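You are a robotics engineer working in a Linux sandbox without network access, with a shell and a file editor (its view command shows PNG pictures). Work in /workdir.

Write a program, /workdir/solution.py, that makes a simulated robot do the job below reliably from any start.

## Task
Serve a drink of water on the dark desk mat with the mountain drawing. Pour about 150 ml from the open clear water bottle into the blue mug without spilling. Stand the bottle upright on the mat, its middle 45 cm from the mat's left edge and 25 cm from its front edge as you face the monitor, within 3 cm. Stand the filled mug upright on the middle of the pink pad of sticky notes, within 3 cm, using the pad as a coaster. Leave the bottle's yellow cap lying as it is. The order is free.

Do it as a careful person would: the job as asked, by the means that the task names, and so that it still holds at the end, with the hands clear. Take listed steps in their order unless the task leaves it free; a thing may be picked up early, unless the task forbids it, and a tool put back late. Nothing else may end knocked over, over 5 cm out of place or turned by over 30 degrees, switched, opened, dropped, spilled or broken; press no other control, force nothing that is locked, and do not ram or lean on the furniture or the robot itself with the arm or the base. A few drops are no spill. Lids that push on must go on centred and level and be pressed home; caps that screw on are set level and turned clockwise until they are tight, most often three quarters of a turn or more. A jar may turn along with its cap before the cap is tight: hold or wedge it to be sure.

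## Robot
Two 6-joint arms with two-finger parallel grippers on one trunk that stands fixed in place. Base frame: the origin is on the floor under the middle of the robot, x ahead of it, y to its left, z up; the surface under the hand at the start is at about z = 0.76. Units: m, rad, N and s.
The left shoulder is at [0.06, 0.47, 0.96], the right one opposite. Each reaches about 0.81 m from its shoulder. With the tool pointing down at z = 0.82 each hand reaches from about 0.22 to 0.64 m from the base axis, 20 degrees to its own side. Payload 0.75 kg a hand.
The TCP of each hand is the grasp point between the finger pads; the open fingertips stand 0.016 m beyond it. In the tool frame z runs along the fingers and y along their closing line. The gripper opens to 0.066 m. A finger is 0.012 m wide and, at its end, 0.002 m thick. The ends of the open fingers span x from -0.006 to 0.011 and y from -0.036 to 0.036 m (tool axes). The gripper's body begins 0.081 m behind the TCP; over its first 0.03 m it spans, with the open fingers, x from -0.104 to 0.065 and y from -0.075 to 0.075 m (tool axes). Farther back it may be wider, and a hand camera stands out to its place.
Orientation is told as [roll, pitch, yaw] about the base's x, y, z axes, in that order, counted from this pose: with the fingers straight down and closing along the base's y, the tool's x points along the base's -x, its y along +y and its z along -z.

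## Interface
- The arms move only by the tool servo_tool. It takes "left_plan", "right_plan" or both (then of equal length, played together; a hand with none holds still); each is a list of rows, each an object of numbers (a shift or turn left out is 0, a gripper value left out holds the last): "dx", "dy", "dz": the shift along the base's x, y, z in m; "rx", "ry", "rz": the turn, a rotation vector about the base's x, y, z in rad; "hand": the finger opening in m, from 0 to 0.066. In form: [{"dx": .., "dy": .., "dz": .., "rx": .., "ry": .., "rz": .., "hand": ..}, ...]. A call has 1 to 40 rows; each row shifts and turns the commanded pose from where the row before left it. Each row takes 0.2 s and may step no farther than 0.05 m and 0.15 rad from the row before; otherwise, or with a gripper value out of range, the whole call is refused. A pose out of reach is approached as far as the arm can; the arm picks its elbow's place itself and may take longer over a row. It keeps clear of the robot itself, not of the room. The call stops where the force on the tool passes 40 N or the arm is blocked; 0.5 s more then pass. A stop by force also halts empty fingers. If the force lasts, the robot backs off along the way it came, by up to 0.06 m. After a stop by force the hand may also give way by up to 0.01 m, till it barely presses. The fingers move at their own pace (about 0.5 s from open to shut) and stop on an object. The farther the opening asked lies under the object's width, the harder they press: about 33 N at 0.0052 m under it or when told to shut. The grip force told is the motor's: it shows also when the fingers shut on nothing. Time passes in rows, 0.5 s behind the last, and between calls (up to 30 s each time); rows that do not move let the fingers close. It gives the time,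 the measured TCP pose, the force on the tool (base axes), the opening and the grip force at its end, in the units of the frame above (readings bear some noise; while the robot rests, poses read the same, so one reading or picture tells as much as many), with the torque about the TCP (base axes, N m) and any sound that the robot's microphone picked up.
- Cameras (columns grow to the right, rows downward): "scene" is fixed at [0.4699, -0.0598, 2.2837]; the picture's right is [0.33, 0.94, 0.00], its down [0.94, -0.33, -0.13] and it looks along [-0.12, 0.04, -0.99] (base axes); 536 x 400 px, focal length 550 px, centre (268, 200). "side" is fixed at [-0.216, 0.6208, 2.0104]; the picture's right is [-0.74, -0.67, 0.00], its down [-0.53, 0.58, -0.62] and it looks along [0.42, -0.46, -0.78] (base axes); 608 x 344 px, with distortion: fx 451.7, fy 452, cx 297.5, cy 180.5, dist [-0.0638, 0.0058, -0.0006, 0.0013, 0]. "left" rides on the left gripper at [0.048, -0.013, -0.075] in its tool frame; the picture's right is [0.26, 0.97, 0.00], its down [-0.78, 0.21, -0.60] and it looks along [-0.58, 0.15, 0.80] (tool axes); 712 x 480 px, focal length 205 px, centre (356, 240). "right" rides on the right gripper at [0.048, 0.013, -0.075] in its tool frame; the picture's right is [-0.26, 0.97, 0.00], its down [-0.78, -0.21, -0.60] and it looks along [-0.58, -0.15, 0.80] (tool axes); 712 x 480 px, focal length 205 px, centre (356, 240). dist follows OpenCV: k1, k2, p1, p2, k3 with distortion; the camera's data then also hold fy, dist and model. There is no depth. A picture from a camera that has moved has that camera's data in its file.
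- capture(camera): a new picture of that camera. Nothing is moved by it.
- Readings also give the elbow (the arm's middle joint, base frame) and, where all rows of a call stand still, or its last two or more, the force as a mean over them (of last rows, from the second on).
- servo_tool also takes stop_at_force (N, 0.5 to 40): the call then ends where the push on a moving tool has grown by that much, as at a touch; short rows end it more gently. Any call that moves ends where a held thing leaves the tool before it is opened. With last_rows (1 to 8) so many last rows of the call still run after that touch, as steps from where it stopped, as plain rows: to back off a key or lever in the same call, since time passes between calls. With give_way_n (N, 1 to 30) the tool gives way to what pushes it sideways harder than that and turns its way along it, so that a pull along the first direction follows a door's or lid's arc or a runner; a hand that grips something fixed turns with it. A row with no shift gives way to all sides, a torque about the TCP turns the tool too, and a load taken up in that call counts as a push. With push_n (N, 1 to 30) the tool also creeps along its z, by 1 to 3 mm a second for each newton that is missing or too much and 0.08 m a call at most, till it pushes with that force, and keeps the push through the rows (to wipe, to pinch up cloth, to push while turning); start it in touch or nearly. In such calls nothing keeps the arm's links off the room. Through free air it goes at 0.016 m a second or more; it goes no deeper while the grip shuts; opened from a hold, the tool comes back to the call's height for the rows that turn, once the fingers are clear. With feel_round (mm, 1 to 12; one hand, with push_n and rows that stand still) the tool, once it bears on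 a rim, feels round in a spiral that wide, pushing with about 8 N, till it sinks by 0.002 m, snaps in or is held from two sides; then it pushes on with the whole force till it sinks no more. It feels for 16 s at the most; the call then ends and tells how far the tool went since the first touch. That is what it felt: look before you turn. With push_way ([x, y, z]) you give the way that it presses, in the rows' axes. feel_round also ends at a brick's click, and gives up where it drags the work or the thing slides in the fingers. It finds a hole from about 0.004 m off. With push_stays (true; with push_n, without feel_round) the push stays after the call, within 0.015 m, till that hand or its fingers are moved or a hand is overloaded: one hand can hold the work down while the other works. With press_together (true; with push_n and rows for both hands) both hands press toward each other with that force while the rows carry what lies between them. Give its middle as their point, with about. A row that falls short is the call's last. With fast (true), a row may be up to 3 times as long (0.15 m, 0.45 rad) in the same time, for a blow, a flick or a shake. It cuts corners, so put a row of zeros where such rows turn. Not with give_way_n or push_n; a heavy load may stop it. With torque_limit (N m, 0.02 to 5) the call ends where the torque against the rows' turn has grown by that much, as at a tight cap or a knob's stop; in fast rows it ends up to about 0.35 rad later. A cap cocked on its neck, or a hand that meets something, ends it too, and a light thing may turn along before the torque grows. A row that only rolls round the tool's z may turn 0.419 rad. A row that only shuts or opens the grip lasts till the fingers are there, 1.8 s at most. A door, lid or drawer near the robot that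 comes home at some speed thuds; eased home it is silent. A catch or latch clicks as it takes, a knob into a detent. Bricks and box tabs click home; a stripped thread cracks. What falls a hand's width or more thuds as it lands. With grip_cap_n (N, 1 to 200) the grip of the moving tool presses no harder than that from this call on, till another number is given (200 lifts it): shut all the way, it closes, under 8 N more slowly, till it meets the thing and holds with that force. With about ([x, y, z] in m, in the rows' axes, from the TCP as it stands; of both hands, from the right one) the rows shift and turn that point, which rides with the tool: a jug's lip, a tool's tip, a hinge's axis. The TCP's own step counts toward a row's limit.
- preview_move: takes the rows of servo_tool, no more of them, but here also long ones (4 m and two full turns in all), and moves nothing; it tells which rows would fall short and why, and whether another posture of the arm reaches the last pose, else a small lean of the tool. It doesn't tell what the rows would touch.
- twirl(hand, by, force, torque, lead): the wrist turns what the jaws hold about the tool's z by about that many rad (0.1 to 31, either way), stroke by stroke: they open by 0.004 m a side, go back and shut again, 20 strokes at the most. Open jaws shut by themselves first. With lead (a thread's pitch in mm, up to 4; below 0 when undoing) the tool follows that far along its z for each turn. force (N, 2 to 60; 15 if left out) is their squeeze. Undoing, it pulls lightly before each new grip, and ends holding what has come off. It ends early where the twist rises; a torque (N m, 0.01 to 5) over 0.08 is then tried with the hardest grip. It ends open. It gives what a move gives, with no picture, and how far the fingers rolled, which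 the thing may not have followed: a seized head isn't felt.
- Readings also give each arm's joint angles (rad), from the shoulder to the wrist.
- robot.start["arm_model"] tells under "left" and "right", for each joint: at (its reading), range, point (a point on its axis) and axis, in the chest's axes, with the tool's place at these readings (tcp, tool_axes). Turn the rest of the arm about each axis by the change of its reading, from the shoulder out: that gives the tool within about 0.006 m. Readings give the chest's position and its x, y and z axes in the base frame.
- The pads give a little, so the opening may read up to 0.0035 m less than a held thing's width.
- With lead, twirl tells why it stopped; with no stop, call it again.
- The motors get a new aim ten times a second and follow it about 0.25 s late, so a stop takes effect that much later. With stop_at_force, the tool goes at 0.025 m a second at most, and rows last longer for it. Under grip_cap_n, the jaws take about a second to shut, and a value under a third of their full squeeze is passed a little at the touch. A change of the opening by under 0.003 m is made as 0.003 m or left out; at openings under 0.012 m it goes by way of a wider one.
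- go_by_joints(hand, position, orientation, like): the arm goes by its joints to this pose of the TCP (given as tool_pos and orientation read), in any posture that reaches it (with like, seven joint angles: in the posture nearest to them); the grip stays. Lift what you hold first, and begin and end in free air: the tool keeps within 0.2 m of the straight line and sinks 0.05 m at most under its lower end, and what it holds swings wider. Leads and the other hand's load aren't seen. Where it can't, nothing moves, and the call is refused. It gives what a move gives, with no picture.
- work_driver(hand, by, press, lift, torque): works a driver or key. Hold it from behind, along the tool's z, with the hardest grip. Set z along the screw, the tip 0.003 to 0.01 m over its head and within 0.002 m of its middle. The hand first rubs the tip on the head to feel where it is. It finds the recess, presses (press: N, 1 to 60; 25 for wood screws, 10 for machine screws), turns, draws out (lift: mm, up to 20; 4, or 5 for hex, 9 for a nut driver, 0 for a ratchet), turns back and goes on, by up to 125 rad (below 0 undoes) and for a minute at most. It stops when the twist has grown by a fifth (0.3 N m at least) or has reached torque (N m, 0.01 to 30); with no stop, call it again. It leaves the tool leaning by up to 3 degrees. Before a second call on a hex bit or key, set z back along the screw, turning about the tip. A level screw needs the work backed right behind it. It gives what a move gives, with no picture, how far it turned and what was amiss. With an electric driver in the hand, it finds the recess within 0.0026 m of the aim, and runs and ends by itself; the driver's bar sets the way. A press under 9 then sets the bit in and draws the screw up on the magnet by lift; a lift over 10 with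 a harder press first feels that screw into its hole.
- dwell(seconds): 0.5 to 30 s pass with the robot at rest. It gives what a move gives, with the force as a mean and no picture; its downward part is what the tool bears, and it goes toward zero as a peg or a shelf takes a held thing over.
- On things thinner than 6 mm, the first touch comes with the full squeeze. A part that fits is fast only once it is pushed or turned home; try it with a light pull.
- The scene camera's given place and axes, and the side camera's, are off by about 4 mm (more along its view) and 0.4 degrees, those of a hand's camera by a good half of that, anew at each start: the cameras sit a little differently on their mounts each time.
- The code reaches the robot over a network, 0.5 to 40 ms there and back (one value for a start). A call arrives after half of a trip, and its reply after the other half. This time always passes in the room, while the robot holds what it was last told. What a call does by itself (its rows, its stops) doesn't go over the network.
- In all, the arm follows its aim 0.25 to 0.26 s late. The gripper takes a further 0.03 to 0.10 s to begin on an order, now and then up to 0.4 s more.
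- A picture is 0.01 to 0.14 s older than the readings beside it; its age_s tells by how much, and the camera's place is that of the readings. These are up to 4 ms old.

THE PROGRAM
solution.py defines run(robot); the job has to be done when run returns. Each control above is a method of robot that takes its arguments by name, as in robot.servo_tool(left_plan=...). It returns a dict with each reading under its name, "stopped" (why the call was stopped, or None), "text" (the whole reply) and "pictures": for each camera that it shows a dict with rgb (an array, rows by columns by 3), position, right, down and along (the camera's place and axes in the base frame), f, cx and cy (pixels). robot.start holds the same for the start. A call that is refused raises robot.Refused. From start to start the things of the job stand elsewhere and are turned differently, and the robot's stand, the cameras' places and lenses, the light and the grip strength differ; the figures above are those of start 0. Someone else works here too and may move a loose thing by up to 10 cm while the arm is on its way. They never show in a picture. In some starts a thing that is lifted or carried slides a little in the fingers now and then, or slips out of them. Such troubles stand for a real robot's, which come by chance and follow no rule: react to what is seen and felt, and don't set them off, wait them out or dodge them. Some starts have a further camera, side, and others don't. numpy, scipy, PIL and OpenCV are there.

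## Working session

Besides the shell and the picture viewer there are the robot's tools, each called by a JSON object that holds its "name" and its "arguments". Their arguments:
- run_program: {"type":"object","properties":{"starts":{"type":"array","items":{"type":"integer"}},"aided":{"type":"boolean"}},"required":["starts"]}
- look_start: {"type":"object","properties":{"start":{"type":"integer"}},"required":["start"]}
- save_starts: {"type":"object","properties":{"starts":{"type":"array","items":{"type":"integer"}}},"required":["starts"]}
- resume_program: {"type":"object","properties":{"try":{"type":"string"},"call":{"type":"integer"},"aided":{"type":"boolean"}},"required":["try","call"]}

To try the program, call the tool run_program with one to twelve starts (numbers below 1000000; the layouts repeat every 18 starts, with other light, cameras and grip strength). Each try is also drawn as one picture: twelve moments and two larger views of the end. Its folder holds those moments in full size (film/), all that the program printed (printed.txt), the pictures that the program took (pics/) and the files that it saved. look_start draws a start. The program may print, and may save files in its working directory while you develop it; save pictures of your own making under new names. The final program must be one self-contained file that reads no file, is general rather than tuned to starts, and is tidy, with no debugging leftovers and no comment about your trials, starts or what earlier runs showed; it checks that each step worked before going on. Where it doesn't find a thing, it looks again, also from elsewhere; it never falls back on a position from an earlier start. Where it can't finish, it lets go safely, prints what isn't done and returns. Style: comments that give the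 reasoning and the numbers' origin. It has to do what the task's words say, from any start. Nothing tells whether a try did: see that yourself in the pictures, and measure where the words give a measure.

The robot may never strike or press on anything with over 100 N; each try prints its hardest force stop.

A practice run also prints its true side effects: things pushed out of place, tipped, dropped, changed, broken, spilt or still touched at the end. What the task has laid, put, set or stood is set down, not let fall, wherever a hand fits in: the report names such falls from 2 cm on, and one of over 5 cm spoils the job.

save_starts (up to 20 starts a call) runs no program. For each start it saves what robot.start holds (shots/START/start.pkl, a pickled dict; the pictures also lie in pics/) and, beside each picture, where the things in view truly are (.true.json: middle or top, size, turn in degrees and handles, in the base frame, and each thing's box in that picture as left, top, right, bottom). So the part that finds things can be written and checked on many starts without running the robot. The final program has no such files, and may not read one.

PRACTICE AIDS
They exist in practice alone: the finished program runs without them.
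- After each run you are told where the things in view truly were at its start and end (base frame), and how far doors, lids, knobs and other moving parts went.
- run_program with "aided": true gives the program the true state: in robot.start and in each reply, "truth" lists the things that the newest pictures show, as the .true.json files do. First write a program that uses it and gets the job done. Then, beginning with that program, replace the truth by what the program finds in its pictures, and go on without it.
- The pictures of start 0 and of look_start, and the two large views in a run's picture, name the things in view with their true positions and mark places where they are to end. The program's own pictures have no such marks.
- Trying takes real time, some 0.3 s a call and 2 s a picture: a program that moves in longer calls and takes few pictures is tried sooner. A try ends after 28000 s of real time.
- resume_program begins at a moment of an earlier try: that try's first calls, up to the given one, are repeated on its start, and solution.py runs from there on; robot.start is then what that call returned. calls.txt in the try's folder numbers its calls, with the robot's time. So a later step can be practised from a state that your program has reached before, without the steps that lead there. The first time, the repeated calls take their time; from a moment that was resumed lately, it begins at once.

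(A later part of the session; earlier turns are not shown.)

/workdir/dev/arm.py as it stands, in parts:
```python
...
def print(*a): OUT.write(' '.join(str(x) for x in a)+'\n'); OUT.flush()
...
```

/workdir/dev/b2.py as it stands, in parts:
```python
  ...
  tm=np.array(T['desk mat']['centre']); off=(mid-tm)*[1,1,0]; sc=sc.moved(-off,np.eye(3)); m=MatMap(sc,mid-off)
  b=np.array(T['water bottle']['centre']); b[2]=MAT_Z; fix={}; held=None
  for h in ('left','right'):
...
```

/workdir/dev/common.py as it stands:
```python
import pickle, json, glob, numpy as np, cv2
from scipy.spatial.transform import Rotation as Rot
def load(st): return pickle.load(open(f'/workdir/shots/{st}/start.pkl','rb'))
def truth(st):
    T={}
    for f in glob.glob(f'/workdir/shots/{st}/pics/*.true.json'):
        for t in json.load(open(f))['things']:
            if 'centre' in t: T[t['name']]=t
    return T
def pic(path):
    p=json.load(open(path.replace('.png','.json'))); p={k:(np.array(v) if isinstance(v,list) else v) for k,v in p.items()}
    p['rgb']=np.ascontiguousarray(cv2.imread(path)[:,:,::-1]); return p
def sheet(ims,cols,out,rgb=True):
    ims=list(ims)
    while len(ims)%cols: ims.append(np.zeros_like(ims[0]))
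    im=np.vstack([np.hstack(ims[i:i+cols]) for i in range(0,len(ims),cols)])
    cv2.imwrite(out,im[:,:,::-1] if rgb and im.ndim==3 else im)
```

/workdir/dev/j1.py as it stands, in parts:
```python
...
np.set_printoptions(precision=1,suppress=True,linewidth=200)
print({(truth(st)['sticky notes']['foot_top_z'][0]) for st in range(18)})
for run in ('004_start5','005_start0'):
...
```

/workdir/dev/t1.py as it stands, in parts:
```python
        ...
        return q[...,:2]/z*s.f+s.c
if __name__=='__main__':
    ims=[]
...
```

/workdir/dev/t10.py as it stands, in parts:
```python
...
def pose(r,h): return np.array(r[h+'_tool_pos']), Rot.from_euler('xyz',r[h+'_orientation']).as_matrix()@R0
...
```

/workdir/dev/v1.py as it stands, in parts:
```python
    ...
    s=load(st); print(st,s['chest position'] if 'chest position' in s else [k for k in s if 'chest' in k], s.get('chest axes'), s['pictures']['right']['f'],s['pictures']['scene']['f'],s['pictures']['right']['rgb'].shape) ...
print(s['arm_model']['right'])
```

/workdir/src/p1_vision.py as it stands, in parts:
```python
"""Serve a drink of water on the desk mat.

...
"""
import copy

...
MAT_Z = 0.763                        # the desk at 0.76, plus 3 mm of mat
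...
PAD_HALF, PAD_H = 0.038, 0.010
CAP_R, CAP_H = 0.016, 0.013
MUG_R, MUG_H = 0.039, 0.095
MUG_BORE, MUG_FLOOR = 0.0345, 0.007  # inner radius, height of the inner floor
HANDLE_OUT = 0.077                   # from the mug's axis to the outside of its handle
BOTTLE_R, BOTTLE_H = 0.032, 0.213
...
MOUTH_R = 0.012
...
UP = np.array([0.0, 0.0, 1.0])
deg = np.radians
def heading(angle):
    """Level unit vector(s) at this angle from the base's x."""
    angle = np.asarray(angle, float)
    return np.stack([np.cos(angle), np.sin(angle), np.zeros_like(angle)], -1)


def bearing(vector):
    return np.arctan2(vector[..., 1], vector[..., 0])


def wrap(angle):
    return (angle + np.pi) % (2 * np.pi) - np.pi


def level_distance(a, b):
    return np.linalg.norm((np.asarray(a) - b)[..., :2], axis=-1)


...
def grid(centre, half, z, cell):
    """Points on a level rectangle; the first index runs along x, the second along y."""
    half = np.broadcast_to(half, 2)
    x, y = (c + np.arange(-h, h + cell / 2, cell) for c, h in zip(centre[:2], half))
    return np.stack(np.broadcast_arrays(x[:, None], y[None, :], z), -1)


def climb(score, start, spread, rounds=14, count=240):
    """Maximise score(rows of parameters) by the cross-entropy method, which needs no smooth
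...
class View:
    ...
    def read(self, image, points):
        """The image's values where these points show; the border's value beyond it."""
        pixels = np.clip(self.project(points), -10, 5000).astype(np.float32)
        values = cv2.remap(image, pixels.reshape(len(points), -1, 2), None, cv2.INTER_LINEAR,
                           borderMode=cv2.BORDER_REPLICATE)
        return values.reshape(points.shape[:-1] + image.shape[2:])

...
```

```bash
cd /workdir && cat > src/p2_plan.py <<'E'


# ---------------------------------------------------------------------------------------------
# The arms' geometry, as robot.start["arm_model"] tells it. A stance is a pose written as
# (x, y, z, azimuth, pitch, roll): the fingers point along the azimuth, down by the pitch, and
# the hand is rolled to the left about that level line. All functions take stacks of them.
# ---------------------------------------------------------------------------------------------
SHOULDER = {"left": np.array([0.06, 0.47, 0.96]), "right": np.array([0.06, -0.47, 0.96])}
UPPER_ARM, FOREARM, WRIST_TO_TCP = np.hypot(0.3, 0.06), 0.3, 0.1997
TOOL_DOWN = np.diag([-1.0, 1.0, -1.0])                       # tool axes at orientation zero
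TOOL_AHEAD = np.array([[0, 0, 1.0], [0, 1, 0], [-1, 0, 0]])  # and with the fingers along x
WIDE_OPEN = 0.066

# The wrist bends down for grips from above and up for grips from the side. Straight, it would
# have to spin round, so the two postures are changed between only at the resting place.
BENT_DOWN, BENT_UP = 1, -1


def about(axis, angle):
    """Rotation matrices about the base's x (0), y (1) or z (2)."""
    angle = np.asarray(angle, float)
    matrix, i, j = np.zeros(angle.shape + (3, 3)), (axis + 1) % 3, (axis + 2) % 3
    matrix[..., axis, axis] = 1
    matrix[..., i, i] = matrix[..., j, j] = np.cos(angle)
    matrix[..., j, i], matrix[..., i, j] = np.sin(angle), -np.sin(angle)
    return matrix


def stance_of(pos, azimuth, pitch, roll=0.0):
    return np.stack(np.broadcast_arrays(*np.moveaxis(np.asarray(pos), -1, 0), azimuth, pitch, roll), -1)


def pose_of(stance):
    azimuth, pitch, roll = np.moveaxis(stance[..., 3:], -1, 0)
    return stance[..., :3], about(2, azimuth) @ about(0, -roll) @ about(1, pitch) @ TOOL_AHEAD


def shifted(stance, shift):
    shift = np.asarray(shift)
    return stance + np.concatenate([shift, np.zeros_like(shift)], -1)


def joints_of(hand, wrist, pos, axes):
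    """Waist, rise of the upper arm, bend of the elbow, and the wrist's roll, bend and roll."""
    reach = pos - WRIST_TO_TCP * axes[..., 2] - SHOULDER[hand]
    length = np.linalg.norm(reach, axis=-1)
    corner = lambda near, far: np.arccos(np.clip(
        (near ** 2 + length ** 2 - far ** 2) / (2 * near * length), -1, 1))
    rise = np.arcsin(reach[..., 2] / length) + corner(UPPER_ARM, FOREARM)
    bend = corner(UPPER_ARM, FOREARM) + corner(FOREARM, UPPER_ARM)
    rest = about(1, rise - bend) @ about(2, -bearing(reach)) @ axes @ TOOL_AHEAD.T
    return np.stack([bearing(reach), rise, bend,
                     np.arctan2(wrist * rest[..., 1, 0], -wrist * rest[..., 2, 0]),
                     wrist * np.arccos(np.clip(rest[..., 0, 0], -1, 1)),
                     np.arctan2(wrist * rest[..., 0, 1], wrist * rest[..., 0, 2])], -1)


def elbow_of(hand, joints):
    return SHOULDER[hand] + UPPER_ARM * (about(2, joints[..., 0]) @ about(1, -joints[..., 1]))[..., 0]


def pose_from_joints(hand, joints):
    waist, rise, bend, first_roll, wrist_bend, last_roll = np.moveaxis(joints, -1, 0)
    forearm = about(2, waist) @ about(1, bend - rise)
    axes = forearm @ about(0, first_roll) @ about(1, wrist_bend) @ about(0, last_roll) @ TOOL_AHEAD
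    return elbow_of(hand, joints) + FOREARM * forearm[..., 0] + WRIST_TO_TCP * axes[..., 2], axes


def joint_margin(joints):
    """Radians left to the nearest end of a joint's range. A nearly straight elbow or wrist
    counts as an end, since small moves of the tool swing these joints widely there."""
    low = np.array([-3.05, 0.16, 0.45, -3.05, -1.83, -3.05])
    high = np.array([3.05, 3.18, 2.90, 3.05, 2.20, 3.05])
    return np.minimum(np.minimum(joints - low, high - joints).min(-1), np.abs(joints[..., 4]) - 0.15)


def hand_balls(opening):
    """Balls (x, y, z, radius) in the tool frame that cover the fingers, the rail they run on,
    the cameras on both sides and the wrist."""
    finger = np.array([(0.003, 0.002, 0.010, 0.008), (0.002, 0.008, -0.010, 0.014),
                       (0.0, 0.013, -0.035, 0.021), (0.0, 0.008, -0.058, 0.027)])
    rail = [(x, y, -0.083, 0.017) for x in (-0.025, 0.025) for y in (0.02, 0.06)]
    half = np.vstack([finger + [0, opening / 2, 0, 0], rail, (-0.085, 0.007, -0.106, 0.023)])
    middle = [(0.046, 0, -0.085, 0.022), (-0.08, 0, -0.12, 0.028), (0, 0, -0.125, 0.045),
              (0, 0, -0.165, 0.038), (0, 0, -WRIST_TO_TCP, 0.038)]
    return np.vstack([half, half * [1, -1, 1, 1], middle])


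def placed_balls(balls, pos, axes):
    centres = pos[..., None, :] + balls[:, :3] @ np.swapaxes(axes, -1, -2)
    return np.concatenate([centres, np.broadcast_to(balls[:, 3:], centres.shape[:-1] + (1,))], -1)


def arm_balls(hand, joints, opening):
    """The hand's balls and the forearm's, in the base frame."""
    balls = placed_balls(hand_balls(opening), *pose_from_joints(hand, joints))
    elbow = np.concatenate([elbow_of(hand, joints), np.full(joints.shape[:-1] + (1,), 0.045)], -1)
    share = np.array([0.15, 0.3, 0.5, 0.75])[:, None]
    return np.concatenate([balls, balls[..., -1:, :] * (1 - share) + elbow[..., None, :] * share], -2)


def gap_between(balls, others):
    """The least gap between each stack of balls and one list of others."""
    a, b = balls[..., :3], others[:, :3]
    squares = np.sum(a * a, -1)[..., None] + np.sum(b * b, -1) - 2 * a @ b.T
    return (np.sqrt(np.abs(squares)) - balls[..., 3:] - others[:, 3]).min((-1, -2))


# ---------------------------------------------------------------------------------------------
# Grips, and the room that the desk leaves for them
# ---------------------------------------------------------------------------------------------
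MUG_OPENING = 0.030  # leaves 13 mm on both sides of the mug's wall
CARRY_HEIGHT = 0.025  # clears the cap and the pad, and a thing that slips has not far to fall
NEEDED, AMPLE = 0.012, 0.035  # least room for a move that the camera has checked; plenty of room


@dataclass
class Grip:
    """How a thing sits in a hand: its foot, its axis and its balls, in the tool frame."""
    name: str
    foot: np.ndarray
    axis: np.ndarray
    balls: np.ndarray

    @classmethod
    def seen(cls, name, thing, pose):
        foot, axis = pose[1].T @ (thing[0] - pose[0]), pose[1].T @ thing[1]
        profile = {"bottle": [(0.02, 0.033), (0.055, 0.033), (0.09, 0.033), (0.125, 0.033),
                              (0.15, 0.030), (0.175, 0.021), (0.2, 0.016)],
                   "mug": [(0.025, 0.043), (0.07, 0.043)]}[name]
        return cls(name, foot, axis, np.array([(*(foot + h * axis), r) for h, r in profile]))

    @classmethod
    def planned(cls, name, foot, pitch):
        """For a hand at the origin and azimuth zero, with the thing upright on this foot."""
        return cls.seen(name, (np.array(foot), UP), pose_of(stance_of(np.zeros(3), 0.0, pitch)))

    def thing(self, pose):
        return pose[0] + pose[1] @ self.foot, pose[1] @ self.axis

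    def stance(self, foot, azimuth, tilt=0.0):
        """The stance that has the thing's foot here, upright or tilted to the left."""
        x, y, z = TOOL_AHEAD @ self.axis
        angles = stance_of(np.zeros(3), azimuth, np.arctan2(-x, z), tilt - np.arcsin(y))
        return shifted(angles, foot - pose_of(angles)[1] @ self.foot)


# The bottle is held at its label, above its weight, with its axis just inside the pads; the
# 15 degrees keep the wrist off the robot's platform. The mug's wall is pinched 17 mm under the
# rim, with the mug to either side; leaning the hand gives more reach where that is needed.
BOTTLE_GRIP = Grip.planned("bottle", (-0.001, 0, -0.09), deg(15))
MUG_GRIPS = [Grip.planned("mug", (0, side * (MUG_R + MUG_BORE) / 2, -0.078), deg(pitch))
             for pitch in (90, 76, 62) for side in (1, -1)]


@dataclass
class Desk:
    """Where everything stands: foot points in the map, and the bearing of the mug's handle."""
    middle: np.ndarray
    goal: np.ndarray
    pad: np.ndarray = None
    cap: np.ndarray = None
    bottle: np.ndarray = None
    mug: np.ndarray = None
    handle: float = 0.0

    def footing(self, place):
        """The point on the mat or on the pad where a mug at this place stands."""
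        return np.r_[place[:2], MAT_Z + PAD_H * (level_distance(place, self.pad) < 0.05)]

    def handle_post(self, mug, handle):
        return mug + (HANDLE_OUT - 0.018) * heading(handle)

    def gap(self, balls, skip=()):
        """The least gap between each stack of balls and the things not named in skip."""
        posts = [("mug", self.mug, MUG_R, MUG_H), ("pad", self.pad, 1.3 * PAD_HALF, PAD_H),
                 ("handle", self.handle_post(self.mug, self.handle), 0.018, 0.088),
                 ("bottle", self.bottle, BOTTLE_R, 0.165), ("bottle", self.bottle, 0.018, BOTTLE_H),
                 ("cap", self.cap, CAP_R, CAP_H), ("mat", self.middle, 9.0, 0.0)]
        # The furniture is fixed to the mat's place: the shelf with all that is on it, the
        # monitor, and the charger on the mat's far right. Last comes the robot's own platform.
        x, y, _ = self.middle
        boxes = [((x + 0.165, -9, 0), (9, 9, 1.01)), ((x + 0.25, -9, 0), (9, 9, 9)),
                 ((x + 0.105, y - 0.415, 0), (9, y - 0.205, 0.815)), ((-9, -0.62, 0), (0.18, 0.62, 0.833))]
        centres = balls[..., :3]
        beyond = [np.stack([level_distance(centres, foot) - radius, centres[..., 2] - foot[2] - height], -1)
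                  for name, foot, radius, height in posts if name not in skip and foot is not None]
        beyond += [np.maximum(np.array(low) - centres, centres - high) for low, high in boxes]
        distances = [np.linalg.norm(np.maximum(part, 0), axis=-1) + np.minimum(part.max(-1), 0)
                     for part in beyond]
        return (np.min(distances, 0) - balls[..., 3]).min(-1)

    def room(self, hand, wrist, stances, opening, grip=None, skip=(), others=None):
        """The least gap of the arm and what it holds at each stance. A tenth of the joints'
        margin counts as a gap too, so that NEEDED also covers the readings' error of 6 degrees."""
        pos, axes = pose_of(stances)
        joints = joints_of(hand, wrist, pos, axes)
        balls = arm_balls(hand, joints, opening)
        if grip is not None:
            skip += ("mug", "handle") if grip.name == "mug" else ("bottle",)
        gaps = [joint_margin(joints) / 10, self.gap(balls, skip)]
        if grip is not None:
            load = placed_balls(grip.balls, pos, axes)
            gaps.append(self.gap(load, skip + ("mat", "pad")))
            balls = np.concatenate([balls, load], -2)
        if others is not None:
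            gaps.append(gap_between(balls, others))
        return np.min(gaps, 0)

    def free_spots(self, skip):
        """Places on the bare mat with 3 cm to spare around a mug, clear of the bottle's goal."""
        spots = grid(self.middle - [0.02, 0, 0], (0.12, 0.36), MAT_Z, 0.04).reshape(-1, 3)
        balls = np.c_[spots, np.full(len(spots), MUG_R)][:, None]
        return spots[(self.gap(balls, skip + ("mat",)) > 0.03) & (level_distance(spots, self.goal) > 0.11)]


# ---------------------------------------------------------------------------------------------
# Plans. Each tries a fan of azimuths and takes the one with the most room, up to AMPLE; small
# costs, counted in m of room, then decide among equals. None means that there is no way.
# ---------------------------------------------------------------------------------------------
def best_of(room, cost):
    """The index and merit of the best choice, or None if none has the room that is needed."""
    merit = np.where(room >= NEEDED, np.minimum(room, AMPLE) - cost, -np.inf)
    index = np.unravel_index(merit.argmax(), merit.shape)
    return (index, merit[index]) if np.isfinite(merit[index]) else None


def fan(hand, place, widest, step):
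    """Azimuths around the line from the shoulder to this place, and how far off it they are."""
    off = deg(np.arange(-widest, widest + 1, step))
    return bearing(place - SHOULDER[hand]) + off, np.abs(off)


def bottle_approach(grip, foot, azimuth, back):
    """The stance this far short of the grip. Beyond 7 cm it rises, for a better view of the mat."""
    back = np.asarray(back)[..., None]
    return shifted(grip.stance(foot, azimuth), np.maximum(back - 0.07, 0) * 0.7 * UP - back * heading(azimuth))


def plan_bottle_azimuth(desk, foot, grip=BOTTLE_GRIP):
    """From where the right hand can reach in to, and back out from, the bottle standing here."""
    azimuths, off = fan("right", foot, 70, 5)
    stances = bottle_approach(grip, foot, azimuths[:, None], [0, 0.035, 0.07, 0.105, 0.14])
    room = desk.room("right", BENT_UP, stances, WIDE_OPEN, skip=("bottle",)).min(1)
    body = placed_balls(grip.balls, *pose_of(grip.stance(foot + CARRY_HEIGHT * UP, 0.0)))
    best = best_of(np.minimum(room, desk.gap(body, ("bottle", "mat", "pad", "cap"))), 0.005 * off)
    return best and azimuths[best[0]]


# The way of the bottle's lip as it tilts: degrees, distance short of the mug's axis, height over
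# the mug's foot. It is the lowest way that keeps the hand and the bottle 15 mm off the mug and
# 25 mm off the mat, and from 55 degrees on, before a full bottle runs, it is over the opening.
LIP_WAY = np.array([(0, 0.135, 0.240), (20, 0.095, 0.235), (40, 0.048, 0.205), (55, 0.018, 0.170),
                    (62, 0.013, 0.150), (68, 0.012, 0.134), (76, 0.012, 0.122), (84, 0.012, 0.117),
                    (110, 0.010, 0.117)])
FIRST_TILT, LAST_TILT = deg(58), deg(102)


def pouring_stance(grip, mug, azimuth, tilt):
    short, height = (np.interp(tilt, deg(LIP_WAY[:, 0]), LIP_WAY[:, k])[..., None] for k in (1, 2))
    left, sin, cos = heading(azimuth + np.pi / 2), np.sin(tilt)[..., None], np.cos(tilt)[..., None]
    lip = mug + height * UP - short * left
    foot = lip - BOTTLE_H * (cos * UP + sin * left) - MOUTH_R * (cos * left - sin * UP)
    return grip.stance(foot, azimuth, tilt)


def watching_stance(mug, side, distance):
    """The left hand with its camera on this side of the mug, 50 degrees above the rim: it sees
    the far wall down to the floor, and the bottle's mouth between the fingers."""
    camera = mug + MUG_H * UP + distance * (np.cos(deg(50)) * heading(side) + np.sin(deg(50)) * UP)
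    angles = stance_of(np.zeros(3), side - np.pi, deg(60))
    return shifted(angles, camera - pose_of(angles)[1] @ [0.048, -0.013, -0.075])


def plan_pour(desk):
    """The right hand's azimuth, the left hand's stance, and their merit."""
    if plan_bottle_azimuth(desk, desk.bottle) is None or plan_bottle_azimuth(desk, desk.goal) is None:
        return None
    azimuths, off = fan("right", desk.mug, 70, 5)
    stances = pouring_stance(BOTTLE_GRIP, desk.mug, azimuths[:, None], np.linspace(0, LAST_TILT, 12))
    room = desk.room("right", BENT_UP, stances, 0.06, BOTTLE_GRIP, skip=("mug", "cap")).min(1)
    while (pour := best_of(room, 0.005 * off)) is not None:
        way = pose_of(stances[pour[0]])
        swept = np.concatenate([arm_balls("right", joints_of("right", BENT_UP, *way), 0.06),
                                placed_balls(BOTTLE_GRIP.balls, *way)], 1).reshape(-1, 4)
        aside, distance = deg(np.arange(-60, 26, 5)), np.array([0.18, 0.20, 0.22])[:, None]
        watches = watching_stance(desk.mug, azimuths[pour[0]] + np.pi / 2 + aside, distance[..., None])
        watch = best_of(desk.room("left", BENT_DOWN, watches, WIDE_OPEN, others=swept),
                        0.004 * np.abs(aside + deg(25)) + 0.3 * (distance - 0.18))
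        if watch is not None:
            return azimuths[pour[0]], watches[watch[0]], min(pour[1], watch[1])
        room[pour[0]] = 0
    return None


def mug_room(desk, hand, grip, foot):
    """Azimuths at which this hand could hold the mug standing here, and the room at each."""
    azimuths, off = fan(hand, foot, 150, 15)
    stances = grip.stance(foot + np.array([0, 0.09])[:, None] * UP, azimuths[:, None])
    room = desk.room(hand, BENT_DOWN, stances, MUG_OPENING, skip=("mug", "handle")).min(1)
    body = placed_balls(grip.balls, *pose_of(grip.stance(foot + CARRY_HEIGHT * UP, 0.0)))
    return azimuths, off, np.minimum(room, desk.gap(body, ("mug", "handle", "mat", "pad", "cap")))


def handle_room(desk, foot, handles):
    balls = np.concatenate([desk.handle_post(foot + 0.055 * UP, handles),
                            np.full(handles.shape + (1,), 0.02)], -1)
    return desk.gap(balls[..., None, :], ("mug", "handle"))


@dataclass
class Carry:
    hand: str
    grip: Grip
    azimuth: float
    target: np.ndarray
    handle: float  # as it will point at the target
    merit: float


def plan_carry(desk, target):
    """The best hand, grip and azimuth for taking the mug to the target."""
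    plans = []
    for hand in SHOULDER:
        for grip in MUG_GRIPS:
            taking, taking_off, taking_room = mug_room(desk, hand, grip, desk.mug)
            setting, setting_off, setting_room = mug_room(desk, hand, grip, target)
            # The outer finger must pass the handle by.
            stances = grip.stance(desk.mug, taking)
            taking_room[np.abs(wrap(bearing(stances[:, :3] - desk.mug) - desk.handle)) < deg(55)] = 0
            twist = setting - taking[:, None]
            room = np.minimum(np.minimum(taking_room[:, None], setting_room),
                              handle_room(desk, target, desk.handle + twist))
            lean = np.pi / 2 - stances[0, 4]
            best = best_of(room, 0.004 * np.abs(twist) + 0.002 * (taking_off[:, None] + setting_off) + 0.03 * lean)
            if best is not None:
                plans.append(Carry(hand, grip, taking[best[0][0]], target, desk.handle + twist[best[0]], best[1]))
    return max(plans, key=lambda plan: plan.merit, default=None)


def plan_route(room_at, start, end, spread):
    """Stances along a short way from start to end that keeps AMPLE room where it can, bent at
    two places by about spread; None if it is tighter than NEEDED and than its own ends."""
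    share = np.linspace(0, 3, 31)
    blend = np.maximum(1 - np.abs(share[:, None] - np.arange(4)), 0)
    straight = start + (end - start) * np.linspace(0, 1, 4)[:, None]
    ways = lambda bends: blend @ (straight + np.pad(bends.reshape(-1, 2, 6), ((0, 0), (1, 1), (0, 0))))

    def score(bends):
        stances = ways(bends)
        steps = np.linalg.norm(np.diff(stances, axis=1) * [1, 1, 1, 0.1, 0.1, 0.1], axis=-1)
        lack = np.maximum(AMPLE - room_at(stances), 0) / AMPLE
        return -steps.sum(1) - np.sum(steps * (lack[:, 1:] ** 2 + lack[:, :-1] ** 2), 1) * 5 - 2 * lack.max(1) ** 2

    way = ways(np.zeros(12))[0]
    for scale in (1, 2):
        room = room_at(way)
        if room.min() >= min(AMPLE if scale == 1 else NEEDED, room[0], room[-1]) - 0.002:
            return way
        way = ways(climb(score, np.zeros(12), np.tile(spread, 2) * scale + 1e-6, 7, 100)[0])[0]
    room = room_at(way)
    return way if room.min() >= min(NEEDED, room[0], room[-1]) - 0.002 else None
E
sed -i 's/^import copy$/import copy\nfrom dataclasses import dataclass, replace/' src/p1_vision.py
cat src/p1_vision.py src/p2_plan.py > dev/lib.py
cd dev && cat > p1.py <<'E'
from common import *
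from lib import *
import time
np.set_printoptions(precision=3,suppress=True,linewidth=200)
s=load(0)
for h in SHOULDER:
    p=np.array(s[h+'_tool_pos']); R=Rot.from_euler('xyz',s[h+'_orientation']).as_matrix()@TOOL_DOWN
    q=joints_of(h,1,p,R); P,Q=pose_from_joints(h,q); print(q,s[h+'_joint angles'],P-p,abs(Q-R).max(),elbow_of(h,q),s[h+'_elbow'])
mug=np.array([0.35,0.0,MAT_Z]); d=Desk(np.array([2.,0,MAT_Z]),mug+1,mug+[1,1,0],None,mug+[1,1,0],mug,2.5)
for pitch in (12,15):
  g=Grip.planned('bottle',(-0.001,0,-0.09),deg(pitch))
  for th in (0,10,20,30,40,48,55,58,62,65,68,72,76,80,84,90,102):
    st=pouring_stance(g,mug,1.0,np.array(deg(th))); P=pose_of(st); hb=placed_balls(hand_balls(0.06),*P); bb=placed_balls(g.balls,*P); f,u=g.thing(P)
    allb=('pad','bottle','cap','handle')
    print(pitch,th,'hand-mug %.3f hand-mat %.3f bottle-mug %.3f base %.3f'%(d.gap(hb,allb+('mat',)),d.gap(hb,allb+('mug',)),d.gap(bb,allb+('mat',)),f[2]-MAT_Z-0.028*np.sin(deg(th))),'tcp',level_distance(P[0],mug).round(3),(P[0][2]-MAT_Z).round(3))
E
python p1.py
```

```text
[-0.682  1.354  1.335 -0.     1.601 -0.682] [0.682, 0.021, 0.0, 1.531, 0.0, 1.6, 0.681] [0. 0. 0.] 5.0306980803327406e-17 [0.111 0.429 1.259] [0.1108, 0.429, 1.259]
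[1.085 0.866 0.631 0.001 1.819 1.084] [1.086, 0.51, 0.0, 0.827, 0.0, 1.82, 1.082] [ 0.  0. -0.] 2.220446049250313e-16 [ 0.153 -0.295  1.193] [0.1529, -0.295, 1.193]
12 0 hand-mug 0.055 hand-mat 0.068 bottle-mug 0.075 base 0.027 tcp 0.147 0.117
12 10 hand-mug 0.053 hand-mat 0.070 bottle-mug 0.079 base 0.025 tcp 0.148 0.118
12 20 hand-mug 0.053 hand-mat 0.076 bottle-mug 0.080 base 0.029 tcp 0.148 0.124
12 30 hand-mug 0.048 hand-mat 0.066 bottle-mug 0.070 base 0.028 tcp 0.143 0.119
12 40 hand-mug 0.044 hand-mat 0.057 bottle-mug 0.057 base 0.032 tcp 0.136 0.118
12 48 hand-mug 0.040 hand-mat 0.047 bottle-mug 0.045 base 0.032 tcp 0.131 0.113
12 55 hand-mug 0.038 hand-mat 0.039 bottle-mug 0.031 base 0.035 tcp 0.126 0.109
12 58 hand-mug 0.040 hand-mat 0.035 bottle-mug 0.027 base 0.035 tcp 0.127 0.106
12 62 hand-mug 0.041 hand-mat 0.029 bottle-mug 0.020 base 0.036 tcp 0.127 0.103
12 65 hand-mug 0.044 hand-mat 0.026 bottle-mug 0.017 base 0.037 tcp 0.129 0.101
12 68 hand-mug 0.040 hand-mat 0.024 bottle-mug 0.015 base 0.039 tcp 0.131 0.099
12 72 hand-mug 0.038 hand-mat 0.025 bottle-mug 0.014 base 0.047 tcp 0.133 0.101
12 76 hand-mug 0.035 hand-mat 0.027 bottle-mug 0.011 base 0.055 tcp 0.134 0.104
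12 80 hand-mug 0.035 hand-mat 0.033 bottle-mug 0.011 base 0.067 tcp 0.135 0.11
12 84 hand-mug 0.034 hand-mat 0.039 bottle-mug 0.011 base 0.079 tcp 0.136 0.116
12 90 hand-mug 0.035 hand-mat 0.052 bottle-mug 0.015 base 0.101 tcp 0.135 0.129
12 102 hand-mug 0.036 hand-mat 0.070 bottle-mug 0.020 base 0.146 tcp 0.128 0.154
15 0 hand-mug 0.056 hand-mat 0.073 bottle-mug 0.075 base 0.027 tcp 0.147 0.117
15 10 hand-mug 0.054 hand-mat 0.074 bottle-mug 0.079 base 0.025 tcp 0.148 0.118
15 20 hand-mug 0.053 hand-mat 0.080 bottle-mug 0.080 base 0.029 tcp 0.148 0.124
15 30 hand-mug 0.048 hand-mat 0.070 bottle-mug 0.070 base 0.028 tcp 0.143 0.119
15 40 hand-mug 0.042 hand-mat 0.061 bottle-mug 0.057 base 0.032 tcp 0.136 0.118
15 48 hand-mug 0.037 hand-mat 0.050 bottle-mug 0.045 base 0.032 tcp 0.131 0.113
15 55 hand-mug 0.034 hand-mat 0.042 bottle-mug 0.031 base 0.035 tcp 0.126 0.109
15 58 hand-mug 0.036 hand-mat 0.037 bottle-mug 0.027 base 0.035 tcp 0.127 0.106
15 62 hand-mug 0.037 hand-mat 0.032 bottle-mug 0.020 base 0.036 tcp 0.127 0.103
15 65 hand-mug 0.040 hand-mat 0.028 bottle-mug 0.017 base 0.037 tcp 0.129 0.101
15 68 hand-mug 0.036 hand-mat 0.025 bottle-mug 0.015 base 0.039 tcp 0.131 0.099
15 72 hand-mug 0.033 hand-mat 0.027 bottle-mug 0.014 base 0.047 tcp 0.133 0.101
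15 76 hand-mug 0.030 hand-mat 0.028 bottle-mug 0.011 base 0.055 tcp 0.134 0.104
15 80 hand-mug 0.029 hand-mat 0.033 bottle-mug 0.011 base 0.067 tcp 0.135 0.11
15 84 hand-mug 0.028 hand-mat 0.039 bottle-mug 0.011 base 0.079 tcp 0.136 0.116
15 90 hand-mug 0.029 hand-mat 0.052 bottle-mug 0.015 base 0.101 tcp 0.135 0.129
15 102 hand-mug 0.030 hand-mat 0.069 bottle-mug 0.020 base 0.146 tcp 0.128 0.154
```

```bash
cd /workdir && python - <<'E'
s=open('src/p2_plan.py').read()
s=s.replace("(68, 0.012, 0.134), (76, 0.012, 0.122), (84, 0.012, 0.117),\n                    (110, 0.010, 0.117)])","(68, 0.012, 0.135), (76, 0.012, 0.126), (84, 0.012, 0.121),\n                    (92, 0.011, 0.117), (110, 0.010, 0.117)])")
s=s.replace('''def plan_route(''','''def pad_target(desk, handle):
    """On the pad, 5 mm to the side away from the handle, so that the mug as a whole is centred."""
    return desk.pad + PAD_H * UP - 0.005 * heading(handle)


def plan_mug_to_pad(desk):
    """The carry to the pad or, where neither hand reaches both places, to a spot between."""
    direct = plan_carry(desk, desk.footing(desk.pad))
    if direct is not None:
        return direct
    best, best_merit = None, -np.inf
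    for spot in relay_spots(desk):
        first = plan_carry(desk, spot)
        second = first and plan_carry(replace(desk, mug=spot, handle=first.handle), desk.footing(desk.pad))
        if second and min(first.merit, second.merit) > best_merit:
            best, best_merit = first, min(first.merit, second.merit)
    return best


def relay_spots(desk):
    """Free spots, from the one nearest to where both hands work well outward."""
    spots = desk.free_spots(("mug", "handle"))
    return spots[np.argsort(level_distance(spots, (0.33, 0.03, 0)))][:16]


def plan_before_pour(desk):
    """The carry that should come before the pour, or None to pour where the mug stands. Filling
    it on the pad is best, as no water is carried then. Next comes filling it where it is, and
    last at a spot between, which takes two carries."""
    def merit_at(mug, handle):
        then = replace(desk, mug=mug, handle=handle)
        pour = plan_pour(then)
        if pour is None:
            return -np.inf
        if level_distance(mug, desk.pad) < PLACED:
            return pour[2]
        onward = plan_carry(replace(then, bottle=desk.goal), desk.footing(desk.pad))
        return min(pour[2], onward.merit if onward else -0.05) - 0.006

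    best, best_merit = None, merit_at(desk.mug, desk.handle)
    for target, cost in [(desk.footing(desk.pad), 0.0)] + [(spot, 0.008) for spot in relay_spots(desk)]:
        if cost and best_merit > 0.008:
            break
        carry = plan_carry(desk, target) if level_distance(target, desk.mug) > PLACED else None
        merit = min(carry.merit, merit_at(target, carry.handle)) - cost if carry else -np.inf
        if merit > best_merit:
            best, best_merit = carry, merit
    return best


def plan_route(''')
s=s.replace("NEEDED, AMPLE =","PLACED = 0.02  # of the task's 3 cm; the rest is for the error of measuring it\nNEEDED, AMPLE =")
open('src/p2_plan.py','w').write(s)
E
cat src/p1_vision.py src/p2_plan.py > dev/lib.py
cd dev && cat > p2.py <<'E'
from common import *
from lib import *
import time,sys
np.set_printoptions(precision=2,suppress=True,linewidth=200)
def desk_of(st):
    T=truth(st); f=lambda n:np.r_[T[n]['centre'][:2],MAT_Z]; mid=f('desk mat')
    return Desk(mid,mid+[0.051,-0.001,0],f('sticky notes'),mid+[-0.061,-0.226,0],f('water bottle'),f('mug')-[0,0.018,0],np.pi/2)
def cs(c,d): return f"carry[{c.hand} p{np.degrees(c.grip.stance(d.mug,0.)[4]):.0f} az{np.degrees(c.azimuth):.0f} ->{'pad' if level_distance(c.target,d.pad)<.01 else c.target[:2]} h{np.degrees(c.handle):.0f} m{c.merit*1000:.0f}]"
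def sim(d):
    o=''; filled=False
    for k in range(6):
        if not filled:
            c=plan_before_pour(d)
            if c is None:
                p=plan_pour(d)
                if p is None: return o+' NOPOUR'
                o+=f' pour[g{np.degrees(plan_bottle_azimuth(d,d.bottle)):.0f} az{np.degrees(p[0]):.0f} s{np.degrees(plan_bottle_azimuth(d,d.goal)):.0f} w{np.degrees(wrap(p[1][3]+np.pi/2-p[0])):.0f} m{p[2]*1000:.0f}]'; filled=True; d=replace(d,bottle=d.goal); continue
        elif level_distance(d.mug,d.pad)<PLACED: return o
        else:
            c=plan_mug_to_pad(d)
            if c is None: return o+' NOCARRY'
        o+=' '+cs(c,d); d=replace(d,mug=c.target,handle=c.handle)
    return o+' LOOP'
if __name__=='__main__':
  for st in range(18):
    d=desk_of(st); t=time.time(); print(st,'mug',d.mug[:2],'pad',d.pad[:2],'bot',d.bottle[:2],'goal',d.goal[:2],sim(d),f'{time.time()-t:.1f}s')
E
python p2.py
```

```text
0 mug [0.42 0.24] pad [0.28 0.05] bot [ 0.48 -0.09] goal [ 0.46 -0.06]  carry[left p90 az-62 ->pad h89 m34] pour[g42 az67 s46 w-25 m35] 0.2s
1 mug [0.42 0.04] pad [0.27 0.  ] bot [ 0.47 -0.09] goal [ 0.46 -0.06]  carry[left p90 az-110 ->pad h74 m30] pour[g43 az66 s46 w-25 m35] 0.2s
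2 mug [0.47 0.07] pad [0.36 0.04] bot [ 0.47 -0.08] goal [ 0.51 -0.01]  carry[left p76 az-44 ->pad h79 m27] pour[g43 az60 s51 w-25 m35] 0.2s
3 mug [0.42 0.1 ] pad [ 0.31 -0.1 ] bot [ 0.45 -0.28] goal [ 0.46 -0.16]  carry[left p62 az-61 ->pad h84 m19] pour[g60 az56 s48 w-25 m35] 0.2s
4 mug [0.4  0.19] pad [ 0.35 -0.08] bot [ 0.33 -0.18] goal [ 0.46 -0.06]  carry[left p62 az-70 ->pad h98 m13] pour[g77 az34 s96 w-25 m33] 0.2s
5 mug [0.43 0.02] pad [ 0.27 -0.09] bot [ 0.45 -0.25] goal [ 0.46 -0.15]  carry[left p62 az-65 ->pad h86 m20] pour[g10 az61 s38 w-25 m35] 0.2s
6 mug [0.41 0.19] pad [ 0.26 -0.09] bot [ 0.48 -0.16] goal [ 0.46 -0.06]  carry[left p76 az-69 ->pad h104 m22] pour[g31 az63 s56 w-25 m35] 0.2s
7 mug [0.33 0.14] pad [ 0.3  -0.01] bot [ 0.51 -0.11] goal [0.46 0.04]  carry[left p90 az-81 ->pad h92 m33] pour[g39 az63 s77 w-25 m35] 0.2s
8 mug [0.45 0.05] pad [ 0.37 -0.22] bot [ 0.42 -0.34] goal [ 0.46 -0.2 ]  carry[left p76 az-47 ->[0.27 0.04] h103 m26] pour[g70 az67 s18 w-25 m29] carry[right p90 az82 ->pad h105 m17] 2.3s
9 mug [0.49 0.05] pad [ 0.25 -0.19] bot [ 0.41 -0.17] goal [ 0.46 -0.11]  carry[left p62 az-44 ->[0.31 0.01] h87 m20] pour[g60 az63 s42 w-25 m29] carry[right p90 az48 ->pad h96 m23] 0.6s
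10 mug [0.3  0.18] pad [ 0.36 -0.09] bot [ 0.48 -0.21] goal [ 0.46 -0.06]  carry[left p90 az-51 ->[0.31 0.02] h80 m34] pour[g32 az98 s46 w-25 m24] carry[right p90 az93 ->pad h83 m27] 0.6sTraceback (most recent call last):
  File "/workdir/dev/p2.py", line 26, in <module>
    d=desk_of(st); t=time.time(); print(st,'mug',d.mug[:2],'pad',d.pad[:2],'bot',d.bottle[:2],'goal',d.goal[:2],sim(d),f'{time.time()-t:.1f}s')
  File "/workdir/dev/p2.py", line 6, in desk_of
    T=truth(st); f=lambda n:np.r_[T[n]['centre'][:2],MAT_Z]; mid=f('desk mat')
                                                                 ~^^^^^^^^^^^^
  File "/workdir/dev/p2.py", line 6, in <lambda>
    T=truth(st); f=lambda n:np.r_[T[n]['centre'][:2],MAT_Z]; mid=f('desk mat')
                                  ~^^^
KeyError: 'desk mat'
```

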